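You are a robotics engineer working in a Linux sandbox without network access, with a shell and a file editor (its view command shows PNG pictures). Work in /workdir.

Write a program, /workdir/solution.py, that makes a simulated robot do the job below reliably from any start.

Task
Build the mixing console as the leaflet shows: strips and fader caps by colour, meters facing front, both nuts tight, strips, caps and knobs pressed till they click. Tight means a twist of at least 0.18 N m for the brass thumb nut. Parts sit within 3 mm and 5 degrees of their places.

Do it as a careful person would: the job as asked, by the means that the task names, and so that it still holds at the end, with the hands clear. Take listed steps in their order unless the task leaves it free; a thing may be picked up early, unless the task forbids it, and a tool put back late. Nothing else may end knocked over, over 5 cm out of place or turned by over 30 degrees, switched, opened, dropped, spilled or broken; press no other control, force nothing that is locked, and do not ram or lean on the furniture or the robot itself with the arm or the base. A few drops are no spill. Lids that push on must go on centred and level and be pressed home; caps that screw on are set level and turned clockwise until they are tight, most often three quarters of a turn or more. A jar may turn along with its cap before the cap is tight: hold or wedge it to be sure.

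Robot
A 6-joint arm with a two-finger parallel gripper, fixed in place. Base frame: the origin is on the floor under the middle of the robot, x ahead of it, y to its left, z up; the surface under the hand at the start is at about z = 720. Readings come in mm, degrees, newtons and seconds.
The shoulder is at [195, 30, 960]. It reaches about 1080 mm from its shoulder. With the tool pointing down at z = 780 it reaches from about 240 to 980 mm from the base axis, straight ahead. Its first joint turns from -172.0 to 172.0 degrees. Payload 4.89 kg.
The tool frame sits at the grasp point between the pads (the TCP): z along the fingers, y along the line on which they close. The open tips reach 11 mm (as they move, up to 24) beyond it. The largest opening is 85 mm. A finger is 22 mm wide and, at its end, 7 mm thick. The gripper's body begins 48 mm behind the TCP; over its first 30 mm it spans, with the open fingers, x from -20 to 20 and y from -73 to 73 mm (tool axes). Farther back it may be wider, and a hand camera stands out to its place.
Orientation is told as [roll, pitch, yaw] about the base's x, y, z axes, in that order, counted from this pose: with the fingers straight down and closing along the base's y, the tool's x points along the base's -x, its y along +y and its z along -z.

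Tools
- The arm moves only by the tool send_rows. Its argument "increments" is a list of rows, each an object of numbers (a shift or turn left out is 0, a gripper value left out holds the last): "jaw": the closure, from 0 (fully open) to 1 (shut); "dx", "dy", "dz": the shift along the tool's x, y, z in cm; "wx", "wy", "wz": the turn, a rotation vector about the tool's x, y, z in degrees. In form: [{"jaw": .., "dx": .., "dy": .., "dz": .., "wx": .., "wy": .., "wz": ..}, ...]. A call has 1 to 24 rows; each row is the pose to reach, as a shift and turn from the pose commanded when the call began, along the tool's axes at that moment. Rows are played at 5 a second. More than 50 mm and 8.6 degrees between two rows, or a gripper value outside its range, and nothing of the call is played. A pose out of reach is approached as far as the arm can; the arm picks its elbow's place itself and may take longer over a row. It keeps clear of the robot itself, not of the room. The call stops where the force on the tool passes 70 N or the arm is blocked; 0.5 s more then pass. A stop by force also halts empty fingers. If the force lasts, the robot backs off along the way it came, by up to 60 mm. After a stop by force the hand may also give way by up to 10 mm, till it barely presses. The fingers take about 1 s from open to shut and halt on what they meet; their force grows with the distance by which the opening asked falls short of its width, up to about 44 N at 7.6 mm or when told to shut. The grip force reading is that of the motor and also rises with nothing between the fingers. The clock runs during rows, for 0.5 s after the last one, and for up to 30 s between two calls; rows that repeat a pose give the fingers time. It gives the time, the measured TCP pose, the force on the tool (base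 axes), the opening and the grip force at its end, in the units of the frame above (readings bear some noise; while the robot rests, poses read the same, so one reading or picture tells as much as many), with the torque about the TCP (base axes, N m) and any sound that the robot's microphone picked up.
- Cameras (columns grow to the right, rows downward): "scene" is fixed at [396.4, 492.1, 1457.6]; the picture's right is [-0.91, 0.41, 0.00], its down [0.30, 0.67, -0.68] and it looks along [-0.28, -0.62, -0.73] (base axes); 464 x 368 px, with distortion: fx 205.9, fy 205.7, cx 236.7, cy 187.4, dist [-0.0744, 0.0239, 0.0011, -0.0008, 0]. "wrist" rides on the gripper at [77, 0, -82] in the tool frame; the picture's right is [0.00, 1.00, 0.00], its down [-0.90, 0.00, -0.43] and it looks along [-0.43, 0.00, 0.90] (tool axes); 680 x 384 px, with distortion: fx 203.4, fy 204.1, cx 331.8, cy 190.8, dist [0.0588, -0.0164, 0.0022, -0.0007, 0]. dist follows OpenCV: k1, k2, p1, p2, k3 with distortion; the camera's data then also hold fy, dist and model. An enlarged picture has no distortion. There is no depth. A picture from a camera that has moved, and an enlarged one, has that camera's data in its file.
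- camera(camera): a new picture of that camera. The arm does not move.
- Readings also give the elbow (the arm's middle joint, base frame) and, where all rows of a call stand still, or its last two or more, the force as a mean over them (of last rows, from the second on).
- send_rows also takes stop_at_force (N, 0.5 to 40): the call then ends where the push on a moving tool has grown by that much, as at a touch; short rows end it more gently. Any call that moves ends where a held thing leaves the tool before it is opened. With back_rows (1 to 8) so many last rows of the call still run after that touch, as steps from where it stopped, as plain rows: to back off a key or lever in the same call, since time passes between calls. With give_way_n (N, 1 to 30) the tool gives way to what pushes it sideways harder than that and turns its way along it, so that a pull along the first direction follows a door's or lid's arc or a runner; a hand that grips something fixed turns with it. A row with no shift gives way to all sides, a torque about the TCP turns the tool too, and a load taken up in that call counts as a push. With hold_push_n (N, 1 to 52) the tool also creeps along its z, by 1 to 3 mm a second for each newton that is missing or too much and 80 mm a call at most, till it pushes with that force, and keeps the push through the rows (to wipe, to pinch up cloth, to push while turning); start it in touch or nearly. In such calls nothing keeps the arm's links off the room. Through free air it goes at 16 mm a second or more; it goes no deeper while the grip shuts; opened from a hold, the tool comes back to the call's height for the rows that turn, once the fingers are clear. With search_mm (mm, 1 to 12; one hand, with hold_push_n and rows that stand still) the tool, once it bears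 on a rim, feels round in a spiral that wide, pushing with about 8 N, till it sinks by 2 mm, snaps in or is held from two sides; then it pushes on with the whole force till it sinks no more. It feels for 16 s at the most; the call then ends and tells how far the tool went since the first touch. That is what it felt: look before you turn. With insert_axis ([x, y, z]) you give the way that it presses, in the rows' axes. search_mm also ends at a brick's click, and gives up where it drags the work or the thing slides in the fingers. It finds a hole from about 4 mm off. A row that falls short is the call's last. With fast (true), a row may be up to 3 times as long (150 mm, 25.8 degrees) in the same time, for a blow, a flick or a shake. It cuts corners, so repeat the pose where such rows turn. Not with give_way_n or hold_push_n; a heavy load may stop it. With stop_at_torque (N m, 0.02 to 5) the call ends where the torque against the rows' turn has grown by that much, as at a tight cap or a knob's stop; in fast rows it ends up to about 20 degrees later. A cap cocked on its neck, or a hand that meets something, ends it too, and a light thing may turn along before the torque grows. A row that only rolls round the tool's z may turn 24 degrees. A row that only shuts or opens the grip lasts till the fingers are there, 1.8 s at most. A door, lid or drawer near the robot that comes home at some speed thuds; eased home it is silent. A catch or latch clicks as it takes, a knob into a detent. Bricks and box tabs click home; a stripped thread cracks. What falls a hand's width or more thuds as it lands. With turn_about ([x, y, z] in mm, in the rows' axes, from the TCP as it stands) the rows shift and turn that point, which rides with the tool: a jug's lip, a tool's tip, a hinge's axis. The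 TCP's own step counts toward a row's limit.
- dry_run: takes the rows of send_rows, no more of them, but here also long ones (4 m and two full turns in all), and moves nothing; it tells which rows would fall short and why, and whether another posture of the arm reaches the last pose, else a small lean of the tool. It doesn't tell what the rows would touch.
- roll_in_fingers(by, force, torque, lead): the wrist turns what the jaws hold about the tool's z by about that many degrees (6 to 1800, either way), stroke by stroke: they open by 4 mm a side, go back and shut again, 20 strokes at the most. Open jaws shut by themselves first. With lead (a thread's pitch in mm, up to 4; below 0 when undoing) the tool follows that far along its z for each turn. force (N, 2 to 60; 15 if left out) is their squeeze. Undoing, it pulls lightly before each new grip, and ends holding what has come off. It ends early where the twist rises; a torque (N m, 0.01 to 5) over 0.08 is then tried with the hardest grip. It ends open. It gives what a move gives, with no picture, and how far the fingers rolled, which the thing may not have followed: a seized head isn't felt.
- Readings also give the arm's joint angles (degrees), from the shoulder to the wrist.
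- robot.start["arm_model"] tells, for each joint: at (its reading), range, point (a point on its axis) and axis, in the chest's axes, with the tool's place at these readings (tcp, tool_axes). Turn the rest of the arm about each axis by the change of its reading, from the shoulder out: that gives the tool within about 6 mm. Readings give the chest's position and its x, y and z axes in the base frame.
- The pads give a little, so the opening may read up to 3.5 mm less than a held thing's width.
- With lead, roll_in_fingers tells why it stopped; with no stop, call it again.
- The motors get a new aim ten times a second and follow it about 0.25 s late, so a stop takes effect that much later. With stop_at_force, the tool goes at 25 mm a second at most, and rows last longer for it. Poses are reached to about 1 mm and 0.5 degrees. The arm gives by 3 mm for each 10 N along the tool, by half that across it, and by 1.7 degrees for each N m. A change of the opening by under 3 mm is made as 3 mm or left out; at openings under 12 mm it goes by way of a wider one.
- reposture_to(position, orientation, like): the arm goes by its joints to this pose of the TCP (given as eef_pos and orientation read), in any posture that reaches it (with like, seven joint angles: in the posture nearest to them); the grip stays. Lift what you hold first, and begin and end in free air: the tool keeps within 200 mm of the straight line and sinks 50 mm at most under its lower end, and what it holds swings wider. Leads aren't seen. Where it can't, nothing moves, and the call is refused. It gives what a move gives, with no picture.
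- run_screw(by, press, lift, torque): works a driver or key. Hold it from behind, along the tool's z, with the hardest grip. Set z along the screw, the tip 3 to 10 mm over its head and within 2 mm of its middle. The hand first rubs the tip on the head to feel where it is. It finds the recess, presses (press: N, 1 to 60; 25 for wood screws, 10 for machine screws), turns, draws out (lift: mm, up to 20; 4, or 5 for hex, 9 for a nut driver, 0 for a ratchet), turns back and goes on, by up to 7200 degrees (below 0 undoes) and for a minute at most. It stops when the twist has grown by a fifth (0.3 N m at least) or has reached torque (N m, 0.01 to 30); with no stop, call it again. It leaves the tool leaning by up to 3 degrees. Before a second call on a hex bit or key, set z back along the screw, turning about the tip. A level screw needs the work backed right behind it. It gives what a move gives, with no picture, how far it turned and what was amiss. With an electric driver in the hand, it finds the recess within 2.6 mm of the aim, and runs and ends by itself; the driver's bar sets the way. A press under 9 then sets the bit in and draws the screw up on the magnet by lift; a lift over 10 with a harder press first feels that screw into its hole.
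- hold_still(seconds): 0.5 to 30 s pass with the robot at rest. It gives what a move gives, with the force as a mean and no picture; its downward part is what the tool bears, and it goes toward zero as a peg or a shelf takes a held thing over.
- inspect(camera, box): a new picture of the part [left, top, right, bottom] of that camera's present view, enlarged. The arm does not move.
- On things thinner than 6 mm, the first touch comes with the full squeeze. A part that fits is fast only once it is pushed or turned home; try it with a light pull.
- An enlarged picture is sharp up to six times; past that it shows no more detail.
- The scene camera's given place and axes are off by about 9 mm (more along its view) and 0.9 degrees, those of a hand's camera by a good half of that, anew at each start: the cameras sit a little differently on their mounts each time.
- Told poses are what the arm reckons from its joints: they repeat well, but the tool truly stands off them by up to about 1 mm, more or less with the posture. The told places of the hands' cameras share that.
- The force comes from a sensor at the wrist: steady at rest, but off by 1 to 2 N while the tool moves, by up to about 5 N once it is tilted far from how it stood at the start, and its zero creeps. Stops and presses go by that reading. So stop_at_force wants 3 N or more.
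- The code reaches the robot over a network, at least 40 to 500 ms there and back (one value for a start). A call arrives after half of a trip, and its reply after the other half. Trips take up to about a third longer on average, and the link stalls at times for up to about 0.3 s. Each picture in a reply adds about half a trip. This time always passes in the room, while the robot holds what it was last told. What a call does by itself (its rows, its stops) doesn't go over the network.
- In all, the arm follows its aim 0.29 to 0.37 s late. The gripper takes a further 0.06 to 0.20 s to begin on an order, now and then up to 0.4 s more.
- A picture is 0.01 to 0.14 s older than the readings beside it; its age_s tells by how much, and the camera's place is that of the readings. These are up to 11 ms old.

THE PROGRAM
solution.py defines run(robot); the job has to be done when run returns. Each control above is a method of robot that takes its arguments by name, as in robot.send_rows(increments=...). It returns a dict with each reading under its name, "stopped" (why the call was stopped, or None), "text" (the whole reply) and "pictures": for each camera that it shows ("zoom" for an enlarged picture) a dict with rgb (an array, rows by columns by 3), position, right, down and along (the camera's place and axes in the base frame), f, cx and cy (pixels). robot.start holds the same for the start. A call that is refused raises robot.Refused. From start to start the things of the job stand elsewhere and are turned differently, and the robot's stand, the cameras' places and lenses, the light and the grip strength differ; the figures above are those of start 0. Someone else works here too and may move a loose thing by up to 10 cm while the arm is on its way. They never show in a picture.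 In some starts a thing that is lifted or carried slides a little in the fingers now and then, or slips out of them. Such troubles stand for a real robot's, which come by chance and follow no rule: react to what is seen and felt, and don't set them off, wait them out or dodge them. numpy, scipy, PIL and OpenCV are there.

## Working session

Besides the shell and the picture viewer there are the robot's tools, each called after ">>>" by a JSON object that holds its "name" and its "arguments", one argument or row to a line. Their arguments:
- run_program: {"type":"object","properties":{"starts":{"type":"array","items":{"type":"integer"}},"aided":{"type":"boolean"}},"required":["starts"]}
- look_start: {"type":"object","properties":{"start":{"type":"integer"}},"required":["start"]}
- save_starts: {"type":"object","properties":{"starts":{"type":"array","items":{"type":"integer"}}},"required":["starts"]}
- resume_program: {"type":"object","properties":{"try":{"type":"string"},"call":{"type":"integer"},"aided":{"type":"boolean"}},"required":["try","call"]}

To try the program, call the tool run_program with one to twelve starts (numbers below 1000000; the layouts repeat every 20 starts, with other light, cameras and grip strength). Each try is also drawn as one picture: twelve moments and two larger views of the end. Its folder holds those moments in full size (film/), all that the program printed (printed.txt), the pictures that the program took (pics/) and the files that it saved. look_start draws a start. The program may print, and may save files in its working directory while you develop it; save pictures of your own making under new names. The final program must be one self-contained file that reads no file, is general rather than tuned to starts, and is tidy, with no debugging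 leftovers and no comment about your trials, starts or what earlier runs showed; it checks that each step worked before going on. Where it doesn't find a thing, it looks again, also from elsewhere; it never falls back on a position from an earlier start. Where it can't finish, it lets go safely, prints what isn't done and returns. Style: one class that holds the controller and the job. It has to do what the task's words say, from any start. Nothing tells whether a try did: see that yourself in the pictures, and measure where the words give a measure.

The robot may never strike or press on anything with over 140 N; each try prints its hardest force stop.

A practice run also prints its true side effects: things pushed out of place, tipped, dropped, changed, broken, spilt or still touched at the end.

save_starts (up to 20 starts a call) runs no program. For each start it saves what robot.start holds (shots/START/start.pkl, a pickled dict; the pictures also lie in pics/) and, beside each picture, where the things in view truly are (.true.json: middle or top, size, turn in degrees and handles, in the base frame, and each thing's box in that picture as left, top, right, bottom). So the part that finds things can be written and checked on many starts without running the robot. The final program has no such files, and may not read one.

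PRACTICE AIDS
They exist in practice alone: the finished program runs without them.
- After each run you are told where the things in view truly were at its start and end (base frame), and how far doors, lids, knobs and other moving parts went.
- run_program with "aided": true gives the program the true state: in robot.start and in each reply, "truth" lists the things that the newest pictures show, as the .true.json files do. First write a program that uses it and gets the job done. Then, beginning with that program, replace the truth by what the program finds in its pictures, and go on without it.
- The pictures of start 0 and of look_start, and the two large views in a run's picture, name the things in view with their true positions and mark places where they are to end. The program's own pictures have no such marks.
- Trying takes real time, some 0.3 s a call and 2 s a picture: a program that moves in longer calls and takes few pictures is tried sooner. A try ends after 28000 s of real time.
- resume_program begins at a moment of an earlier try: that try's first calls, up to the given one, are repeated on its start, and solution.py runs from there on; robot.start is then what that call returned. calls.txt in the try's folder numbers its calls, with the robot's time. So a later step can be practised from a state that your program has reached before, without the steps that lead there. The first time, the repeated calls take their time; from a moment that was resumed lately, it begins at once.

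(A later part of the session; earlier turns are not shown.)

```bash
cd /workdir && wc -l dev/p1_geo.py dev/p2_job.py dev/p3_dbg.py && cat dev/p1_geo.py
```

```text
  528 dev/p1_geo.py
  574 dev/p2_job.py
   84 dev/p3_dbg.py
 1186 total
"""Builds the mixing console: strips, meter bridge, nuts, fader caps and knobs, in the leaflet's order.

Every thing is found by matching a model of its edges to pictures of the hand camera. A part is looked at just
before it is gripped, again in the fingers together with its place, and once more when it has been let go.
Lengths are in mm, angles in degrees. A thing's axes are x to its back, y to its left and z up, from its foot.
"""
from functools import lru_cache
from itertools import product
from types import SimpleNamespace as Record

import cv2
import numpy as np
from scipy import fft
from scipy.optimize import least_squares
from scipy.spatial.transform import Rotation

X, Y, Z = np.eye(3)
DOWN = np.diag([-1.0, 1.0, -1.0, 1.0])      # the tool's axes with the fingers straight down
TABLE = 720.0
BOARD = 28.0                                # thickness of the board that the kit lies on
HUES = {'red': 2, 'yellow': 46, 'green': 130, 'blue': 218}
COLOURS = (*HUES, 'white')

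# Places on the console frame.
DECK = 34.0
LABEL_X = -81.6
BAYS = [(-15.0, 92.0 - 46.0 * i, 14.4) for i in range(5)]
BRIDGE_SEAT = (66.6, 0.0, 38.2)
STUDS = [(69.6, 108.0, 43.4), (69.6, -108.0, 43.4)]
THREAD = 7.0                                # length of the thread that a nut runs down, at 1 mm a turn
# Places on a strip.
BLADE = (-30.0, 0.0, 32.6)
SHAFT = (40.0, 0.0, 32.6)


# ---------------------------------------------------------------- poses

def shift(x=0.0, y=0.0, z=0.0):
    pose = np.eye(4)
    pose[:3, 3] = x, y, z
    return pose


def turn(x=0.0, y=0.0, z=0.0):
    pose = np.eye(4)
    pose[:3, :3] = Rotation.from_rotvec([x, y, z], degrees=True).as_matrix()
    return pose


def step(six):
    """The pose made of a shift and a rotation vector."""
    return shift(*six[:3]) @ turn(*six[3:])


def six_of(pose):
    return np.r_[pose[:3, 3], Rotation.from_matrix(pose[:3, :3]).as_rotvec(degrees=True)]


def inv(pose):
    return np.linalg.inv(pose)


def put(pose, points):
    return np.asarray(points, float) @ pose[:3, :3].T + pose[:3, 3]


def unit(vectors):
    return vectors / np.maximum(np.linalg.norm(vectors, axis=-1, keepdims=True), 1e-9)


def wrap(angle):
    return (angle + 180.0) % 360.0 - 180.0


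def heading(pose):
    """The direction of the x axis seen from above."""
    return float(np.degrees(np.arctan2(-pose[0, 1] + pose[1, 0], pose[1, 1] + pose[0, 0])))


def lean(pose):
    """The angle between the z axis and straight up."""
    return float(np.degrees(np.arccos(np.clip(pose[2, 2], -1, 1))))


def apart(one, other):
    """The distance and the angle between two poses."""
    six = six_of(inv(one) @ other)
    return np.linalg.norm(six[:3]), np.linalg.norm(six[3:])


def at_height(pose, z):
    return shift(z=z - pose[2, 3]) @ pose


# ---------------------------------------------------------------- models
# A model has solids (convex, for hiding and for clearance), edge samples and colour samples. An edge sample is a
# point, its direction, the normals of its two faces, the way to its brighter side (if sure), whether it shows
# only as an outline, and a weight. A colour sample is a point and its face's normal.

def rectangle(x, y, long, wide):
    return np.array([x, y]) + np.array([[1, -1], [1, 1], [-1, 1], [-1, -1]]) * [long / 2, wide / 2]


def circle(x, y, diameter, sides=24):
    angles = np.arange(sides) * 2 * np.pi / sides
    return np.array([x, y]) + np.c_[np.cos(angles), np.sin(angles)] * diameter / 2 * (1 + 3.3 / sides ** 2)


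def edge(a, b, face, other, pitch, weight, bright=(0, 0, 0), outline=False, trim=0.0):
    length = np.linalg.norm(b - a)
    count = max(1, round((length - 2 * trim) / pitch))
    along = (b - a) / length
    places = trim + (np.arange(count) + 0.5) / count * (length - 2 * trim)
    return [np.r_[a + s * along, along, face, other, bright, outline, weight] for s in places]


def sides_of(outline, z):
    corners = np.c_[outline, np.full(len(outline), float(z))]
    for a, b in zip(corners, np.roll(corners, -1, 0)):
        yield a, b, unit(np.cross(b - a, Z))


def model(edges=(), solids=(), paint=()):
    return Record(edges=np.reshape(edges, (-1, 17)), solids=list(solids), paint=np.reshape(paint, (-1, 6)))


def prism(outline, low, high, pitch=3.0, weight=0.0, bevel=0.0, painted=False):
    """An upright solid; its edges count only if it has a weight."""
    sides = list(sides_of(outline, low))
    rise, inset, edges, paint = (high - low) * Z, 0.3 * bevel, [], []
    for i, (a, b, out) in enumerate(sides):
        before = sides[i - 1][2]
        for lift, face in ((0, -Z), (rise, Z)):
            move = lift - inset * (out + face)
            edges += edge(a + move, b + move, out, face, pitch, weight, trim=bevel)
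        foot = a - inset * (out + before)
        edges += edge(foot, foot + rise, out, before, pitch, weight, outline=len(sides) > 4, trim=bevel)
        paint += [np.r_[a + s * (b - a) + rise / 2, out] for s in (0.25, 0.5, 0.75)]
    planes = np.array([np.r_[out, -out @ a] for a, _, out in sides] + [np.r_[Z, -high], np.r_[-Z, low]])
    corners = np.array([a + lift for a, _, _ in sides for lift in (0, rise)])
    solid = Record(planes=planes + [0, 0, 0, inset + 0.45], corners=corners)
    return model(edges if weight else (), [solid], paint if painted else ())


def decal(outline, z, pitch=3.0, weight=1.0, bright=0, trim=0.0):
    """A mark on a level face: bright is 1 if it is lighter than its ground, -1 if darker and 0 if unsure."""
    return model([row for a, b, out in sides_of(outline, z) if np.linalg.norm(b - a) > 2 * trim
                  for row in edge(a, b, Z, Z, pitch, weight, -bright * out, trim=trim)])


def spots(xs, ys, z, face=Z):
    return model(paint=[np.r_[x, y, z, face] for x in xs for y in ys])


def solids_at(pose, shape):
    back = inv(pose)
    return [Record(planes=solid.planes @ back, corners=put(pose, solid.corners)) for solid in shape.solids]


def placed(pose, shape):
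    edges, paint = shape.edges.copy(), shape.paint.copy()
    for rows, end in ((edges, 15), (paint, 6)):
        rows[:, :3] = put(pose, rows[:, :3])
        for k in range(3, end, 3):
            rows[:, k:k + 3] = rows[:, k:k + 3] @ pose[:3, :3].T
    return model(edges, solids_at(pose, shape), paint)


def joined(*shapes):
    return model(np.vstack([s.edges for s in shapes]), [solid for s in shapes for solid in s.solids],
                 np.vstack([s.paint for s in shapes]))


def corners_of(shape, pose=np.eye(4)):
    return put(pose, np.vstack([solid.corners for solid in shape.solids]))


def frame_model():
    parts = [prism(rectangle(-80.3, 0, 19.4, 244), 0, DECK), prism(rectangle(65.3, 0, 49.4, 244), 0, DECK),
             prism(rectangle(75.8, 0, 28.4, 244), DECK, 38, 8, 0.15), prism(rectangle(0, 0, 180, 244), 0, 14)]
    for side in (1, -1):
        parts += [prism(rectangle(0, 128 * side, 184.2, 12.4), 0, 40.2, 8, 0.2, bevel=3),
                  prism(rectangle(-15, 114.3 * side, 111.3, 15.4), 0, DECK)]
    for x, y, _ in BAYS:
        parts += [decal(rectangle(LABEL_X, y, 12.4, 30.4), DECK + 0.4, 2.5, 1.0, bright=1, trim=2.5),
                  decal(rectangle(-5, y, 50.2, 8.2), 14.7, 5, 0.7, bright=1, trim=1),
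                  decal(rectangle(x, y, 111.3, 29.1), DECK, 8, 0.4, trim=3)]
    return joined(*parts, *(prism(rectangle(x, y - 23, 111.3, 16.9), 0, DECK) for x, y, _ in BAYS[:4]),
                  *(prism(circle(x, y, 5.6, 8), 38, 59) for x, y, _ in STUDS))


def strip_model(shaft):
    parts = [prism(rectangle(0, 0, 115.8, 32), 20.5, 31, 5, 0.5, bevel=0.8, painted=True),
             prism(rectangle(0, 0, 109, 27.2), 0, 21, 8, 0.1), prism(rectangle(65, 0, 14, 19.8), 20.5, 24, 4, 0.4),
             prism(rectangle(BLADE[0], 0, 2.5, 5.8), 31, 42), decal(rectangle(-20, 0, 66, 26), 31.2, 4, 1.0, trim=3),
             spots((15, 31, 54), (-12, 12), 31), spots((-55.5,), (-8, 0, 8), 31), spots((54,), (-4, 4), 31),
             spots((-40, -20, 0), (-14.3, 14.3), 31)]
    parts += [decal(rectangle(7 - 9 * k, y, 1.25, 5.45), 31.2, 2.5, 0.7, bright=1) for k in range(7) for y in (-8, 8)]
    return joined(*parts, *[prism(circle(SHAFT[0], 0, 6, 8), 31, 44)] * shaft)


def dial_model():
    """The two meter dials on the housing's front."""
    flat = joined(*(joined(decal(rectangle(23.5, y, 24.6, 57), 0, 5, 0.6, bright=1, trim=3),
                           spots((14, 33), (y - 24, y + 24), 0)) for y in (-30.8, 30.8)))
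    return placed(shift(-14.2) @ turn(y=-90), flat)


def bridge_model():
    holes = [decal(circle(3, y, 8, 12), 5.2, 3, 1.0) for _, y, _ in STUDS]
    return joined(prism(rectangle(0, 0, 38, 242.3), 0, 5.2, 6, 1.0), *holes, dial_model(),
                  prism(rectangle(1, 0, 30, 132), 5, 41.3, 6, 0.6, bevel=1.5))


def nut_model():
    return joined(prism(circle(0, 0, 28.2), 5, 14, 3, 0.6, painted=True), prism(circle(0, 0, 15), 0, 5, 3, 0.1),
                  decal(circle(0, 0, 6.3, 16), 14, 3, 1.0), spots((-7, 7), (-7, 7), 14),
                  spots((-8, 8), (-8, 8), 5, -Z))


def cap_model():
    return joined(prism(rectangle(0, 0, 22.3, 14.3), 0, 13, 2, 0.6, bevel=1.2, painted=True),
                  decal(rectangle(0, 0, 1.6, 13.4), 13.3, 1.5, 1.0, trim=1), spots((-8, -4, 4, 8), (-4, 0, 4), 13))


def knob_model():
    return joined(prism(circle(0, 0, 16.3), 0, 13, 3, 0.4, painted=True), prism(circle(0, 0, 14), 13, 14.8),
                  decal(circle(0, 0, 13.6), 14.9, 3, 1.0, bright=1))


def tip_depth(gap):
    """How far the fingertips reach beyond the TCP."""
    return 24.0 - 57.0 * (1 - np.sqrt(1 - ((gap / 2 - 5) / 57) ** 2))


@lru_cache
def finger_model(gap):
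    """Pads, their backs, the links above them and the gripper's body, in the tool's axes."""
    tip, parts = tip_depth(gap), []
    for side in (1, -1):
        parts += [prism(rectangle(0, side * (gap / 2 + 3.5), 22, 7), tip - 38, tip),
                  prism(rectangle(0, side * (gap / 2 + 11), 18, 8), tip - 38, tip - 6),
                  prism(rectangle(0, side * (gap / 2 + 15), 28, 24), -48, tip - 32)]
    return joined(*parts, prism(rectangle(0, 0, 40, 146), -78, -48))


# ---------------------------------------------------------------- clearance

def footprint(corners):
    """The outline seen from above, with its heights."""
    outline = cv2.convexHull(corners[:, :2].astype(np.float32))[:, 0].astype(float)
    middle = outline.mean(0)
    normals = unit((np.roll(outline, -1, 0) - outline)[:, ::-1] * [1, -1])
    return Record(outline=outline, normals=normals, reach=(outline * normals).sum(1), middle=middle,
                  radius=np.linalg.norm(outline - middle, axis=1).max(),
                  low=corners[:, 2].min(), high=corners[:, 2].max())


def gap_between(one, other, enough):
    if np.linalg.norm(one.middle - other.middle) > one.radius + other.radius + enough:
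        return enough
    return min(enough, max(((b.outline @ a.normals.T).min(0) - a.reach).max() for a, b in ((one, other), (other, one))))


def clearance(solids, obstacles, enough=4.0):
    """The least room, up to enough, that solids have when they come straight down among the footprints."""
    prints = [footprint(solid.corners) for solid in solids]
    return min((gap_between(one, other, enough) for one in prints for other in obstacles if other.high > one.low),
               default=enough)


# ---------------------------------------------------------------- pictures

def camera_pose(picture):
    u, _, v = np.linalg.svd(np.array([picture['right'], picture['down'], picture['along']], float).T)
    pose = shift(*picture['position'])
    pose[:3, :3] = u @ v
    return pose


def view_of(picture, mount_error):
    rgb = np.asarray(picture['rgb'], np.float32)
    told = camera_pose(picture)
    return Record(rgb=rgb, tone=np.sqrt(rgb + 8), told=told, pose=told @ mount_error, blurred={},
                  f=np.array([picture['f'], picture.get('fy', picture['f'])]), dist=picture.get('dist'),
                  centre=np.array([picture['cx'], picture['cy']]), size=np.array(rgb.shape[1::-1]))


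def project(view, points, pose=None):
    """The pixels of points, and the size of a pixel there."""
    pose = view.pose if pose is None else pose
    local = (points - pose[:3, 3]) @ pose[:3, :3]
    depth = np.maximum(local[..., 2], 1.0)
    flat = local[..., :2] / depth[..., None]
    if view.dist is not None:
        k1, k2, p1, p2 = view.dist[:4]
        x, y = flat[..., 0], flat[..., 1]
        r2 = np.minimum(x * x + y * y, 3.5)
        radial = 1 + k1 * r2 + k2 * r2 * r2
        flat = np.stack([x * radial + 2 * p1 * x * y + p2 * (r2 + 2 * x * x),
                         y * radial + 2 * p2 * x * y + p1 * (r2 + 2 * y * y)], -1)
    return flat * view.f + view.centre, depth / view.f[0]


def in_picture(view, pixels, margin=3):
    return ((pixels > margin) & (pixels < view.size - 1 - margin)).all(-1)


def sample(image, pixels):
    pixels = np.asarray(pixels, np.float32)
    return cv2.remap(image, pixels[..., 0], pixels[..., 1], cv2.INTER_LINEAR, borderMode=cv2.BORDER_REPLICATE)


def blurred(view, blur):
    blur = round(float(np.clip(blur, 0.7, 3.0)) * 3) / 3
    if blur not in view.blurred:
        view.blurred[blur] = cv2.GaussianBlur(view.tone, (0, 0), blur)
    return view.blurred[blur], blur


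def hidden(eye, points, solids):
    """Which of the points lie behind one of the solids."""
    covered = np.zeros(len(points), bool)
    rays = points - eye
    for solid in solids:
        start = solid.planes[:, :3] @ eye + solid.planes[:, 3]
        slope = rays @ solid.planes[:, :3].T
        slope[np.abs(slope) < 1e-9] = 1e-9
        crossing = -start / slope
        enter = np.where(slope < 0, crossing, 0).max(1)
        leave = np.where(slope > 0, crossing, 1).min(1)
        covered |= enter < leave
    return covered


def facing(eye, shape):
    """The edge samples of a model that show from a point."""
    edges = shape.edges
    sight = unit(eye - edges[:, :3])
    one, two = (edges[:, 6:9] * sight).sum(1), (edges[:, 9:12] * sight).sum(1)
    keep = np.where(edges[:, 15] > 0, (one > 0) != (two > 0), np.maximum(one, two) > 0.12)
    edges = edges[keep & (np.abs((edges[:, 3:6] * sight).sum(1)) < 0.97)]
    return edges[~hidden(eye, edges[:, :3], shape.solids)]


def showing(view, shape, pose, screens=()):
    """The edge samples of a model that the view can show, in the model's axes."""
    edges = facing(put(inv(pose), view.pose[:3, 3]), shape)
    edges = edges[in_picture(view, project(view, put(pose, edges[:, :3]))[0])]
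    return edges[~hidden(view.pose[:3, 3], put(pose, edges[:, :3]), screens)]


def share_shown(view, shape, pose, screens=()):
    whole = facing(put(inv(pose), view.pose[:3, 3]), shape)
    return showing(view, shape, pose, screens)[:, 16].sum() / whole[:, 16].sum()


def paint_of(view, shape, pose, screens=()):
    """The colours that the view shows at a model's colour samples."""
    eye, paint = view.pose[:3, 3], placed(pose, shape)
    points = paint.paint[:, :3]
    pixels = project(view, points)[0]
    keep = ((paint.paint[:, 3:] * unit(eye - points)).sum(1) > 0.35) & in_picture(view, pixels)
    keep &= ~hidden(eye, points, [*paint.solids, *screens])
    return sample(view.rgb, pixels[keep][None])[0] if keep.any() else np.zeros((0, 3), np.float32)


def colour_of(samples, white):
    """The name of the colour that samples show, given how white looks. Glare may wash out most of them."""
    if len(samples) < 3:
        return None
    hue, saturation, value = cv2.cvtColor((samples / white).astype(np.float32)[None], cv2.COLOR_RGB2HSV)[0].T
    if np.percentile(value, 70) < 0.2:
        return None
    tinted = saturation > 0.38
    if tinted.mean() < 0.15:
        tinted = saturation > 0.16
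        if tinted.mean() < 0.6:
            return 'white'
    votes = {name: np.mean(np.abs(wrap(hue[tinted] - wanted)) < 24) for name, wanted in HUES.items()}
    name = max(votes, key=votes.get)
    return name if votes[name] > 0.6 else None


def match(view, edges, pose, reach):
    """For each edge sample, the picture's nearest strong edge within reach, across its direction."""
    points = put(pose, edges[:, :3])
    pixels, grain = project(view, points)
    along = unit(project(view, put(pose, edges[:, :3] + 0.2 * edges[:, 3:6]))[0] - pixels)
    across = along[:, ::-1] * [1, -1]
    bright = ((project(view, put(pose, edges[:, :3] + 0.2 * edges[:, 12:15]))[0] - pixels) * across).sum(1)
    span = max(reach / np.median(grain), 2.0)
    image, blur = blurred(view, span / 7)
    offsets = np.linspace(-span, span, 21)
    line = pixels[:, None] + offsets[:, None] * across[:, None]
    change = sum(sample(image, line + side * along[:, None] + blur * across[:, None])
                 - sample(image, line + side * along[:, None] - blur * across[:, None])
                 for side in (-1.2 * blur, 0, 1.2 * blur)) / 3
    strength = np.linalg.norm(change, axis=2)
    wrong_way = np.sign(bright)[:, None] * (change.max(2) + change.min(2)) < 0
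    peaks = np.zeros(strength.shape, bool)
    peaks[:, 1:-1] = (strength[:, 1:-1] >= strength[:, :-2]) & (strength[:, 1:-1] > strength[:, 2:])
    worth = np.where(peaks & ~wrong_way, strength / (strength + 1.5), 0) * np.exp(-(offsets / span) ** 2)
    best, rows = np.clip(worth.argmax(1), 1, 19), np.arange(len(edges))
    before, here, after = (strength[rows, best + k] for k in (-1, 0, 1))
    fine = np.clip((after - before) / np.maximum(4 * here - 2 * before - 2 * after, 1e-6), -0.5, 0.5)
    offset = offsets[best] + fine * span / 10
    sure = np.where(worth[rows, best] > 0, np.clip((here - 0.25) / 0.6, 0, 1), 0)
    return Record(view=view, points=edges[:, :3], across=across, grain=grain, sure=sure, weight=edges[:, 16],
                  target=pixels + offset[:, None] * across, miss=offset * grain)


def misses(found, pose, camera=None):
    pixels = project(found.view, put(pose, found.points), camera)[0]
    return ((pixels - found.target) * found.across).sum(1) * found.grain


def agreement(found):
    """The share of a model's edges that the picture bears out."""
    slack = np.maximum(0.4, 0.7 * found.grain)
    return float((found.weight * found.sure * np.exp(-(found.miss / slack) ** 4)).sum() / found.weight.sum())


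def softened(errors, founds, scale):
    """Residuals in which far misses count little, and all samples of a view as some twenty free ones."""
    weight = np.concatenate([f.weight * f.sure for f in founds])
    weight = weight * 20 * len(founds) / max(weight.sum(), 1e-6)
    return np.sign(errors) * np.sqrt(weight * np.log1p((errors / scale) ** 2)) * scale / 0.15


def fit(views, shape, pose, freedom, screens=(), reaches=(2.5, 1.5, 1.0, 0.7), pivot=None):
    """Draws a model onto the edges of the views. freedom tells how far it may shift and turn about the pivot."""
    pivot = shift(*pose[:3, 3]) if pivot is None else pivot
    freedom, local = np.array(freedom, float), inv(pivot) @ pose
    free = np.flatnonzero(freedom)

    def pose_at(values):
        six = np.zeros(6)
        six[free] = values * freedom[free]
        return pivot @ step(six) @ local

    def residuals(values):
        trial = pose_at(values)
        return np.r_[softened(np.concatenate([misses(found, trial) for found in founds]), founds, reach / 4), values]

    best = np.zeros(len(free))
    for reach in (*reaches, None):
        pose = pose_at(best)
        seen = [(view, showing(view, shape, pose, screens)) for view in views]
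        founds = [match(view, edges, pose, reach or 0.8) for view, edges in seen if len(edges) >= 8]
        if not founds:
            return pose, 0.0
        if reach is None:
            return pose, float(np.mean([agreement(found) for found in founds]))
        best = least_squares(residuals, best, max_nfev=6).x


def edge_field(view, centre, half, height, grain):
    """The picture's edges on a level plane, as complex numbers that hold twice their direction."""
    ticks = np.arange(-half, half, grain)
    points = np.stack(np.broadcast_arrays(centre[0] + ticks[:, None], centre[1] + ticks[None], height), -1)
    pixels, fineness = project(view, points)
    flat = sample(blurred(view, 0.5 * grain / np.median(fineness))[0], pixels)
    field = ((cv2.Sobel(flat, cv2.CV_32F, 0, 1) + 1j * cv2.Sobel(flat, cv2.CV_32F, 1, 0)) ** 2).sum(2) / 64
    size = np.sqrt(np.abs(field))
    field *= in_picture(view, pixels) / (size + 1e-3) / (size + 0.3)
    return cv2.GaussianBlur(field.real, (0, 0), 0.8) + 1j * cv2.GaussianBlur(field.imag, (0, 0), 0.8)


def likely_poses(view, shape, floor, centre, half, period, count):
    """Level poses on a floor where the picture holds the outlines that the model shows from above."""
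    edges = facing(3000 * Z, shape)
    edges = edges[np.abs(edges[:, 5]) < 0.3]
    radius = np.linalg.norm(edges[:, :2], axis=1).max()
    grain = max(1.0, radius / 60)
    level = np.round(edges[:, 2] / 7)
    layers = [edges[level == k] for k in np.unique(level) if edges[level == k, 16].sum() > 0.15 * edges[:, 16].sum()]
    size = fft.next_fast_len(int(2 * (half + radius) / grain))
    half = (size - 0.5) * grain / 2
    spectra = [fft.fft2(edge_field(view, centre, half, floor + layer[:, 2].mean(), grain).astype(np.complex64))
               for layer in layers]
    best, best_yaw = np.full((size, size), -1.0), np.zeros((size, size))
    for yaw in np.arange(0, max(period, 1), np.degrees(2.2 * grain / radius)):
        spin, total = np.exp(1j * np.radians(yaw)), 0
        for layer, spectrum in zip(layers, spectra):
            places = (layer[:, 0] + 1j * layer[:, 1]) * spin / grain
            stencil = np.zeros((size, size), np.complex64)
            np.add.at(stencil, (np.round(places.real).astype(int), np.round(places.imag).astype(int)),
                      -layer[:, 16] * ((layer[:, 3] + 1j * layer[:, 4]) * spin) ** 2)
            total = total + spectrum * np.conj(fft.fft2(stencil))
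        score = fft.ifft2(total).real / sum(layer[:, 16].sum() for layer in layers)
        best_yaw[score > best] = yaw
        best = np.maximum(best, score)
    poses = []
    while len(poses) < count and best.max() > 0.22:
        i, j = np.unravel_index(best.argmax(), best.shape)
        poses.append(shift(centre[0] - half + i * grain, centre[1] - half + j * grain, floor) @ turn(z=best_yaw[i, j]))
        cv2.circle(best, (int(j), int(i)), int(7 / grain), -1, -1)
    return poses


def pointer_of(view, pose):
    """The heading of the dark line on a knob's top."""
    angles = np.radians(np.arange(0, 360, 3))
    rays = np.c_[np.cos(angles), np.sin(angles), 0 * angles]
    points = pose[:3, 3] + 14.9 * Z + np.linspace(2.0, 5.2, 6)[:, None, None] * rays
    shade = sample(view.tone, project(view, points)[0]).sum((0, 2))
    line = np.roll(shade, 12) + np.roll(shade, -12) - np.roll(shade, 1) - np.roll(shade, -1)
    return float(np.degrees(angles[line.argmax()]))


def calibrate(views, shape, poses):
    """The camera's error on its mount and the pose of a level model, from its poses in views from several sides."""
    values, spread = np.zeros(10), np.array([6, 6, 6, 0.7, 0.7, 0.7, 50, 50, 50, 20])
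    anchors = [match(view, showing(view, shape, pose), pose, 0.8) for view, pose in zip(views, poses)]
    start = shift(*poses[0][:3, 3]) @ turn(z=heading(poses[0]))

    def errors_at(values):
        pose = start @ shift(*values[6:9]) @ turn(z=values[9])
        return pose, [misses(found, pose, found.view.told @ step(values[:6])) for found in anchors]

    def residuals(values):
        return np.r_[softened(np.concatenate(errors_at(values)[1]), anchors, scale), values / spread]

    for scale in (5.0, 1.0, 0.3):
        values = least_squares(residuals, values).x
    pose, errors = errors_at(values)
    return step(values[:6]), pose, max(np.median(np.abs(error)) for error in errors)
```

```bash
cd /workdir && sed -n 1,420p dev/p2_job.py
```

```text
# ---------------------------------------------------------------- the kit

def grips(width, tips, yaws, offsets=(0,), cost=0.0, middle=0.0):
    """Ways to hold a part across a width, with the fingertips at a height over its foot."""
    return [Record(width=width, cost=cost + 0.6 * abs(along),
                   pose=shift(middle) @ turn(z=yaw) @ shift(along, 0, tips + tip_depth(width)) @ DOWN)
            for yaw in yaws for along in offsets]


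def kit():
    """The kinds of parts. period is the turn after which one looks the same, twin a pose that looks much like it,
    spins the turns in which it may be seated (with a cost), and entry the height at which it meets its place."""
    around = range(0, 360, 30)
    return {
        'strip': Record(shape=strip_model(False), period=360, twin=shift(-40) @ turn(z=180), spins={0: 0}, entry=20,
                        push=26, grips=grips(32, 25.2, (0, 180), (0, 12, -12, 24, -24, 36, -36))),
        'bridge': Record(shape=bridge_model(), period=360, twin=turn(z=180), spins={0: 0}, entry=21,
                         push=8, grips=grips(30, 24, (90, -90), (0, 10, -10, 20, -20), middle=1)),
        'nut': Record(shape=nut_model(), period=0, twin=None, spins=dict.fromkeys(around, 0), entry=16,
                      push=6, grips=grips(28, 5.5, around)),
        'cap': Record(shape=cap_model(), period=180, twin=None, spins={0: 0, 180: 0}, entry=9, push=18,
                      grips=grips(14, 3.5, (0, 180), (0, 5, -5)) + grips(22, 3.5, (90, -90), (0, 5, -5), 12)),
        'knob': Record(shape=knob_model(), period=0, twin=None, spins={a: 40 * (a > 0) for a in around}, entry=11,
                       push=20, grips=grips(16, 3.5, around)),
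    }


def steps_of(labels):
    """The leaflet's steps for the bays' colours; each is a list of parts, whose order is free."""
    kinds = kit()

    def part(name, kind, seat, colour=None, host=None, shape=None):
        return Record(name=name, sort=kind, kind=kinds[kind], shape=shape or kinds[kind].shape, colour=colour,
                      host=host, seat=shift(*seat), pose=None, last=None, seated=None, done=False)

    strips = [part(f'{colour} strip', 'strip', bay, colour, shape=strip_model(colour != 'white'))
              for colour, bay in zip(labels, BAYS)]
    return [strips, [part('meter bridge', 'bridge', BRIDGE_SEAT)],
            [part(f'{side} nut', 'nut', stud) for side, stud in zip(('left', 'right'), STUDS)],
            [part(f'{strip.colour} fader cap', 'cap', BLADE, strip.colour, strip) for strip in strips],
            [part(f'knob of the {strip.name}', 'knob', SHAFT, None, strip) for strip in strips
             if strip.colour != 'white']]


# ---------------------------------------------------------------- the job

class ConsoleBuilder:
    """Drives the arm, keeps track of where the things are and builds the console.

    A setback is raised as a RuntimeError; the part is then looked for anew and tried again.
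    """
    TRIES = 8
    SEEN = 0.6                              # the agreement of edges from which a thing counts as seen
    WRIST = 168.0                           # how far the last joint is turned at the most
    LOOK_REACH = 850.0

    def __init__(self, robot):
        self.robot = robot
        self.heard = ''
        self.note(robot.start)
        self.aim = self.tool                # the pose that the arm was last told
        arm, chest = robot.start['arm_model'], shift(*robot.start['chest position'])
        chest[:3, :3] = np.transpose(robot.start['chest axes'])
        self.pillar = put(chest, arm['point'][0])[:2]
        self.side_step = (np.array(arm['tcp']) - arm['point'][0]) @ arm['axis'][1]
        self.mount_error = np.eye(4)
        self.lens = view_of(robot.start['pictures']['wrist'], self.mount_error)
        self.mount = inv(self.tool) @ self.lens.told
        self.white = np.full(3, 220.0)
        self.frame_shape = frame_model()
        self.frame = None
        self.floor = TABLE + BOARD
        self.steps, self.parts = [], []
        self.held = None                    # the part in the fingers, its grip and its pose in the tool's axes

    # ------------------------------------------------------------ the arm

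    def note(self, reply):
        self.tool = shift(*reply['eef_pos'])
        self.tool[:3, :3] = Rotation.from_euler('xyz', reply['orientation'], degrees=True).as_matrix() @ DOWN[:3, :3]
        self.gap = reply['finger_gap']
        self.heard += ''.join(line for line in reply['text'].splitlines() if line.startswith('heard'))
        return reply

    def send(self, rows, **options):
        reply = self.note(self.robot.send_rows(increments=rows, **options))
        if self.held and ('left the tool' in reply['text'] or self.gap < self.held.grip.width - 5):
            self.aim = self.tool
            self.lose(self.held.part, self.tool)
            self.held = None
            raise RuntimeError('it slipped out of the fingers')
        return reply

    def swing(self, pose):
        """The heading at which the hand's last joint stands at zero when the hand is at this place."""
        x, y = pose[:2, 3] - self.pillar
        return np.degrees(np.arctan2(y, x) - np.arcsin(min(self.side_step / np.hypot(x, y), 1.0)))

    def wrist_at(self, pose):
        return wrap(heading(pose @ DOWN) - self.swing(pose))

    def way(self, start, goal, pace):
        """Poses along a straight line, turning the way that the last joint allows."""
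        yaws = [self.swing(pose) + self.wrist_at(pose) for pose in (start, goal)]
        tilts = [six_of(turn(z=-yaw) @ pose @ DOWN)[3:] for yaw, pose in zip(yaws, (start, goal))]
        one, other = (np.r_[pose[:3, 3], yaw, tilt] for pose, yaw, tilt in zip((start, goal), yaws, tilts))
        change = other - one
        count = int(max(np.linalg.norm(change[:3]) / pace, (abs(change[3]) + np.linalg.norm(change[4:])) / 8)) + 1
        return [shift(*at[:3]) @ turn(z=at[3]) @ turn(*at[4:]) @ DOWN for at in np.linspace(one, other, count + 1)[1:]]

    def move(self, goal, gap=None, pace=40.0, touch=None):
        """Goes straight to a pose, by pace mm a row. Returns False if a touch of that force ended it."""
        poses = self.way(self.aim, goal, pace)
        options = {'stop_at_force': touch} if touch else {}
        jaw = {} if gap is None else {'jaw': float(np.clip(1 - gap / 85, 0, 1))}
        for first in range(0, len(poses), 20):
            leg = poses[first:first + 20]
            sixes = [six_of(inv(self.aim) @ pose) / [10, 10, 10, 1, 1, 1] for pose in (*leg, leg[-1])]
            reply = self.send([dict(zip(('dx', 'dy', 'dz', 'wx', 'wy', 'wz'), map(float, six)), **jaw)
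                               for six in sixes], **options)
            if reply['stopped'] or 'out of reach' in reply['text']:
                self.aim = self.tool
                if touch and reply['stopped']:
                    return False
                raise RuntimeError(f"the arm fell short ({reply['stopped'] or 'out of reach'})")
            self.aim = leg[-1]
        if not touch:
            lag = six_of(inv(self.aim) @ self.tool)
            self.aim = self.aim @ step(lag * (0.35 if np.abs(lag).max() < 0.8 else 1.0))
        return True

    def rise(self, height):
        """Draws the hand straight back, out of any touch."""
        count = int(height / 15) + 1
        self.send([{'dz': -height / 10 * min(k / count, 1)} for k in range(1, count + 2)])
        self.aim = self.tool

    def jaws(self, gap):
        self.send([{'jaw': float(np.clip(1 - gap / 85, 0, 1))}])

    def press(self, force, rows=5, **options):
        self.send([{'dz': 0.0}] * rows, hold_push_n=force, **options)
        self.aim = self.tool

    def safe_height(self, poses, gap, margin=12.0):
        """The lowest height of the TCP at which the hand and its load clear everything along these poses."""
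        solids = list(finger_model(gap).solids)
        if self.held:
            solids += solids_at(self.held.pose, self.held.part.shape)
        poses, obstacles = [at_height(pose, 0) for pose in poses], self.obstacles()
        sweeps = [footprint(np.vstack([put(pose, solid.corners) for pose in poses])) for solid in solids]
        return margin + max(max((other.high for other in obstacles if gap_between(sweep, other, margin) < margin),
                                default=self.floor) - sweep.low for sweep in sweeps)

    def travel(self, goal, gap=None):
        """Goes to a pose over the top of whatever is in the way."""
        height = self.safe_height([self.aim, *self.way(self.aim, goal, 100)], max(self.gap, gap or 0))
        if not self.held:
            height = max(height, self.floor + 110)
        if self.aim[2, 3] < height - 3:
            self.move(at_height(self.aim, height), pace=25)
        self.move(at_height(goal, max(height, goal[2, 3])), gap)
        if goal[2, 3] < height:
            if not self.move(goal, pace=5, touch=8) if self.held else not self.move(goal, pace=25):
                raise RuntimeError('something stood in the way')

    # ------------------------------------------------------------ the things

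    def standing(self, but=None):
        carried = self.held and self.held.part
        return [part for part in self.parts if part.pose is not None and part is not but and part is not carried]

    def solids(self, but=None):
        solids = [] if self.frame is None else solids_at(self.frame, self.frame_shape)
        return solids + [solid for part in self.standing(but) for solid in solids_at(part.pose, part.shape)]

    def obstacles(self, but=None):
        return [footprint(solid.corners) for solid in self.solids(but)]

    def hand_solids(self, but=None):
        solids = solids_at(self.tool, finger_model(self.gap))
        if self.held and self.held.part is not but:
            solids += solids_at(self.tool @ self.held.pose, self.held.part.shape)
        return solids

    def screens(self, part):
        return self.hand_solids(part) + self.solids(part)

    def set_frame(self, pose):
        self.frame = pose
        for part in self.parts:
            if part.seated is not None:
                part.pose = pose @ part.seated

    def seat_of(self, part):
        return (part.host.pose if part.host else self.frame) @ part.seat

    def lose(self, part, near=None):
        part.last = part.pose if near is None else near
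        part.pose, part.seated, part.done = None, None, False

    # ------------------------------------------------------------ seeing

    def snap(self, points, margin=10.0):
        """An enlarged picture of the hand camera that holds these points as far as it can."""
        pixels, grain = project(self.lens, np.asarray(points), self.tool @ self.mount @ self.mount_error)
        size, spare = self.lens.size, margin / np.median(grain)
        low, high = np.clip(pixels.min(0) - spare, 0, size), np.clip(pixels.max(0) + spare, 0, size)
        extent = size * np.clip(((high - low) / size).max(), 1 / 6, 1)
        corner = np.clip((low + high - extent) / 2, 0, size - extent)
        reply = self.robot.inspect(camera='wrist', box=[int(round(v)) for v in (*corner, *(corner + extent))])
        return view_of(reply['pictures']['zoom'], self.mount_error)

    def look_at(self, point, half, distance=290.0, yaw=0.0, tilt=9.0):
        """Brings the camera over a point and takes a picture of a patch around it."""
        hand = turn(z=yaw) @ turn(y=tilt) @ DOWN
        eye = np.asarray(point) - distance * put(hand, (-0.2, 0, 0.98))
        hand[:3, 3] = eye - put(hand, self.mount[:3, 3])
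        out = hand[:2, 3] - self.pillar
        hand[:2, 3] -= unit(out) * max(np.linalg.norm(out) - self.LOOK_REACH, 0)
        self.travel(hand, None if self.held else 85)
        patch = np.c_[rectangle(0, 0, 2 * half[0], 2 * half[1]), np.zeros(4)]
        return self.snap(put(shift(*point) @ turn(z=yaw), patch), 0)

    def console_shape(self):
        return joined(self.frame_shape, *(placed(part.seated, part.shape) for part in self.parts
                                          if part.seated is not None))

    def search_frame(self, view, centre, half):
        """The frame's pose in a view, wherever it stands near the centre, or None."""
        shape, screens = self.console_shape(), self.hand_solids()
        found = [fit([view], shape, guess, (8, 8, 15, 0, 0, 4), screens, reaches=(8, 5, 3, 2, 1))
                 for guess in likely_poses(view, shape, self.floor, centre, half, 360, 4)]
        pose, quality = max(found, key=lambda pair: pair[1], default=(None, 0))
        return pose if quality > 0.7 and share_shown(view, shape, pose) > 0.9 else None

    def find_frame(self):
        places = [(560, -150), (560, 200), (560, -500), (780, -150), (350, -350), (350, 350)]
        for x, y in places if self.frame is None else [self.frame[:2, 3], *places]:
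            view = self.look_at((x, y, self.floor), (220, 380), 420)
            pose = self.search_frame(view, (x, y), 380)
            if pose is not None:
                return self.set_frame(pose)
        raise RuntimeError('the console frame is not to be seen')

    def calibrate_camera(self):
        """Measures how the hand camera sits on its mount, and reads the bays' labels."""
        views, poses = [], []
        for yaw, tilt in ((0, 12), (0, -20), (60, -8), (110, 10), (-50, 5), (-110, -8)):
            view = self.look_at(put(self.frame, (0, 0, 25)), (105, 150), 250, heading(self.frame) + yaw, tilt)
            pose, quality = fit([view], self.frame_shape, self.frame, (20, 20, 20, 3, 3, 5), self.hand_solids(),
                                reaches=(10, 7, 4, 2.5, 1.5, 0.8))
            if quality > self.SEEN:
                views.append(view)
                poses.append(pose)
        if len(views) < 5:
            raise RuntimeError('the console frame is not where it was')
        mount_error, frame, error = calibrate(views, self.frame_shape, poses)
        labels = [paint_of(views[0], spots((LABEL_X - 4, LABEL_X + 4), (y - 13, y - 12, y + 12, y + 13), DECK),
                           poses[0]) for _, y, _ in BAYS]
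        if error > 0.5 or min(map(len, labels)) < 4:
            raise RuntimeError('the views of the console frame do not agree')
        self.mount_error, self.frame, self.floor = mount_error, frame, frame[2, 3]
        self.white = max((np.median(samples, 0) for samples in labels), key=np.min)
        colours = [colour_of(samples, self.white) for samples in labels]
        if set(colours) != set(COLOURS):
            raise RuntimeError('the labels cannot be read')
        return colours

    def settle(self, view, part, guess):
        """The pose of a loose part near a guess, how well it agrees, and the share of it that shows."""
        screens, kind = self.screens(part), part.kind
        best = None
        for start in [guess] if kind.twin is None else [guess, guess @ kind.twin]:
            pose, quality = fit([view], part.shape, start, (4, 4, 0, 0, 0, 6 * (kind.period > 0)), screens)
            share = share_shown(view, part.shape, pose, screens)
            found = Record(pose=pose, quality=quality, share=share, evidence=share * (quality - 0.55),
                           colour=colour_of(paint_of(view, part.shape, pose, screens), self.white))
            if best is None or (quality > 0.55 and found.evidence > best.evidence):
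                best = found
        if part.sort == 'knob':
            best.pose = shift(*best.pose[:3, 3]) @ turn(z=pointer_of(view, best.pose))
        return best

    def check_loose(self, view, target=None):
        """Updates the loose parts that a view shows, and forgets those that are no longer there."""
        loose = [part for part in self.standing() if part.seated is None]
        for part in loose:
            if part is not target and share_shown(view, part.shape, part.pose, self.screens(part)) < 0.7:
                continue
            found = self.settle(view, part, part.pose)
            if found.quality < 0.5:
                self.lose(part)
                continue
            part.pose = found.pose
            if part is target and part.colour not in (None, found.colour):
                owners = [other for other in loose if other.sort == part.sort and other.colour == found.colour]
                self.lose(part)
                for owner in owners:
                    part.pose, owner.pose = owner.pose, found.pose
                return

    def seek_lost(self, view, centre, half, floor):
        """Looks in a view for the parts whose places are not known."""
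        for sort in dict.fromkeys(part.sort for part in self.parts):
            lost = [part for part in self.parts if part.sort == sort and part.pose is None]
            if not lost:
                continue
            kind = lost[0].kind
            count = 4 + 2 * sum(part.sort == sort for part in self.parts)
            founds = [self.settle(view, lost[0], guess)
                      for guess in likely_poses(view, kind.shape, floor, centre, half, kind.period, count)]
            for found in sorted(founds, key=lambda found: -found.evidence):
                taken = any(np.linalg.norm(other.pose[:3, 3] - found.pose[:3, 3]) < 11 for other in self.standing())
                owners = [part for part in lost if part.pose is None and part.colour in (None, found.colour)]
                if owners and not taken and found.quality > self.SEEN + 0.05 and found.share > 0.5:
                    owners[0].pose = found.pose

    def survey(self, point):
        view = self.look_at((*point[:2], self.floor + 15), (135, 200))
        self.check_loose(view)
        self.seek_lost(view, point, 240, self.floor)

    def find(self, parts):
        """Looks around till the places of these parts are known."""
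        places = [part.last[:2, 3] for part in parts if part.pose is None and part.last is not None]
        places += [put(self.frame, (x, y, 0))[:2] for x in (30, -100, 120) for y in (290, -290, 0, 480, -480)]
        for point in places:
            if all(part.pose is not None for part in parts):
                return
            self.survey(point)
        if any(part.pose is None for part in parts):
            raise RuntimeError('not everything is to be seen')

    def see_held(self, views):
        """Measures how the held part lies in the fingers."""
        held = self.held
        shape, screens = held.part.shape, self.screens(held.part)
        pivot = self.tool @ shift(z=tip_depth(held.grip.width) - 4)
        expected = self.tool @ held.pose
        pose, quality = fit(views, shape, expected, (0.8, 0.4, 0.3, 0.2, 0.4, 0.3), screens, pivot=pivot)
        if quality < 0.75 or apart(pose, expected)[0] > 1.2:
            for x, z, pitch in product((0, -4, 4), (0, 4), (0, -7, 7)):
                start = pivot @ shift(x, 0, z) @ turn(y=pitch) @ inv(pivot) @ expected
                other, better = fit(views, shape, start, (4, 0.4, 4, 0.3, 8, 0.3), screens, pivot=pivot)
                if better > quality + 0.05:
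                    pose, quality = other, better
        if quality < 0.5:
            raise RuntimeError('it is not seen in the fingers')
        held.pose = inv(self.tool) @ pose

    def see_frame(self, views, pivot):
        """Measures the frame's pose, by itself and by the parts on it."""
        loose = [solid for part in self.standing() if part.seated is None for solid in solids_at(part.pose, part.shape)]
        frame, quality = fit(views, self.console_shape(), self.frame, (3, 3, 0.4, 0, 0, 1),
                             self.hand_solids() + loose, pivot=pivot)
        if quality > 0.55:
            self.set_frame(frame)
        return quality > 0.55

    def see_place(self, views, part):
        """Measures where the place of a part is."""
        pivot = shift(*self.seat_of(part)[:3, 3])
        if not self.see_frame(views, pivot):
            return False
        if part.host:
            pose, quality = fit(views, part.host.shape, part.host.pose, (1, 1, 0.3, 0, 0, 0.5),
                                self.screens(part.host), reaches=(1.2, 0.7), pivot=pivot)
            if quality > self.SEEN:
                part.host.pose = pose
        return True

    # ------------------------------------------------------------ handling

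    def plan(self, part):
        """The best way to take a part and to seat it, or None if its neighbours leave the fingers no room."""
        seat = self.seat_of(part)
        obstacles = self.obstacles(part)
        here, there = ([other for other in obstacles if np.linalg.norm(other.middle - pose[:2, 3]) < other.radius + 120]
                       for pose in (part.pose, seat))
        plans = []
        for grip in part.kind.grips:
            hand = part.pose @ grip.pose
            if abs(self.wrist_at(hand)) > self.WRIST:
                continue
            for spare, cost in ((10, 0), (4, 10)):
                room = clearance(solids_at(hand, finger_model(grip.width + spare)), here, 3.0)
                if room > 0.5:
                    break
            else:
                continue
            cost += grip.cost - 5 * room + 0.03 * abs(wrap(heading(hand @ DOWN)))
            for spin, extra in part.kind.spins.items():
                final = seat @ turn(z=spin) @ grip.pose
                room = clearance(solids_at(final, finger_model(grip.width + 4)), there, 2.0)
                if room > 0 and abs(self.wrist_at(final)) < self.WRIST:
                    extra += 0.1 * abs(wrap(heading(final @ DOWN) - heading(self.frame))) - 10 * room
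                    plans.append(Record(grip=grip, opening=grip.width + spare, spin=spin, cost=cost + extra))
        return min(plans, key=lambda plan: plan.cost, default=None)

    def approach(self, part):
        """Hovers over a part and looks at it from there, till it is seen to lie where the plan has it."""
        for _ in range(6):
            self.find([other for other in self.parts if other is part or (other.pose is None and other.last is not None)])
            plan = self.plan(part)
            if plan is None:
                raise RuntimeError('there is no room for the fingers')
            expected = part.pose
            hand = expected @ plan.grip.pose
            self.travel(at_height(hand, self.safe_height([hand], plan.opening, 9.0)), plan.opening)
            self.check_loose(self.snap(corners_of(part.shape, expected), 30), part)
            if part.pose is not None and np.all(np.array(apart(part.pose, expected)) < (3, 8)):
                return plan
        raise RuntimeError('it does not stay in its place')

    def pick(self, part):
        plan = self.approach(part)
        if not self.move(part.pose @ plan.grip.pose, pace=3, touch=5):
```

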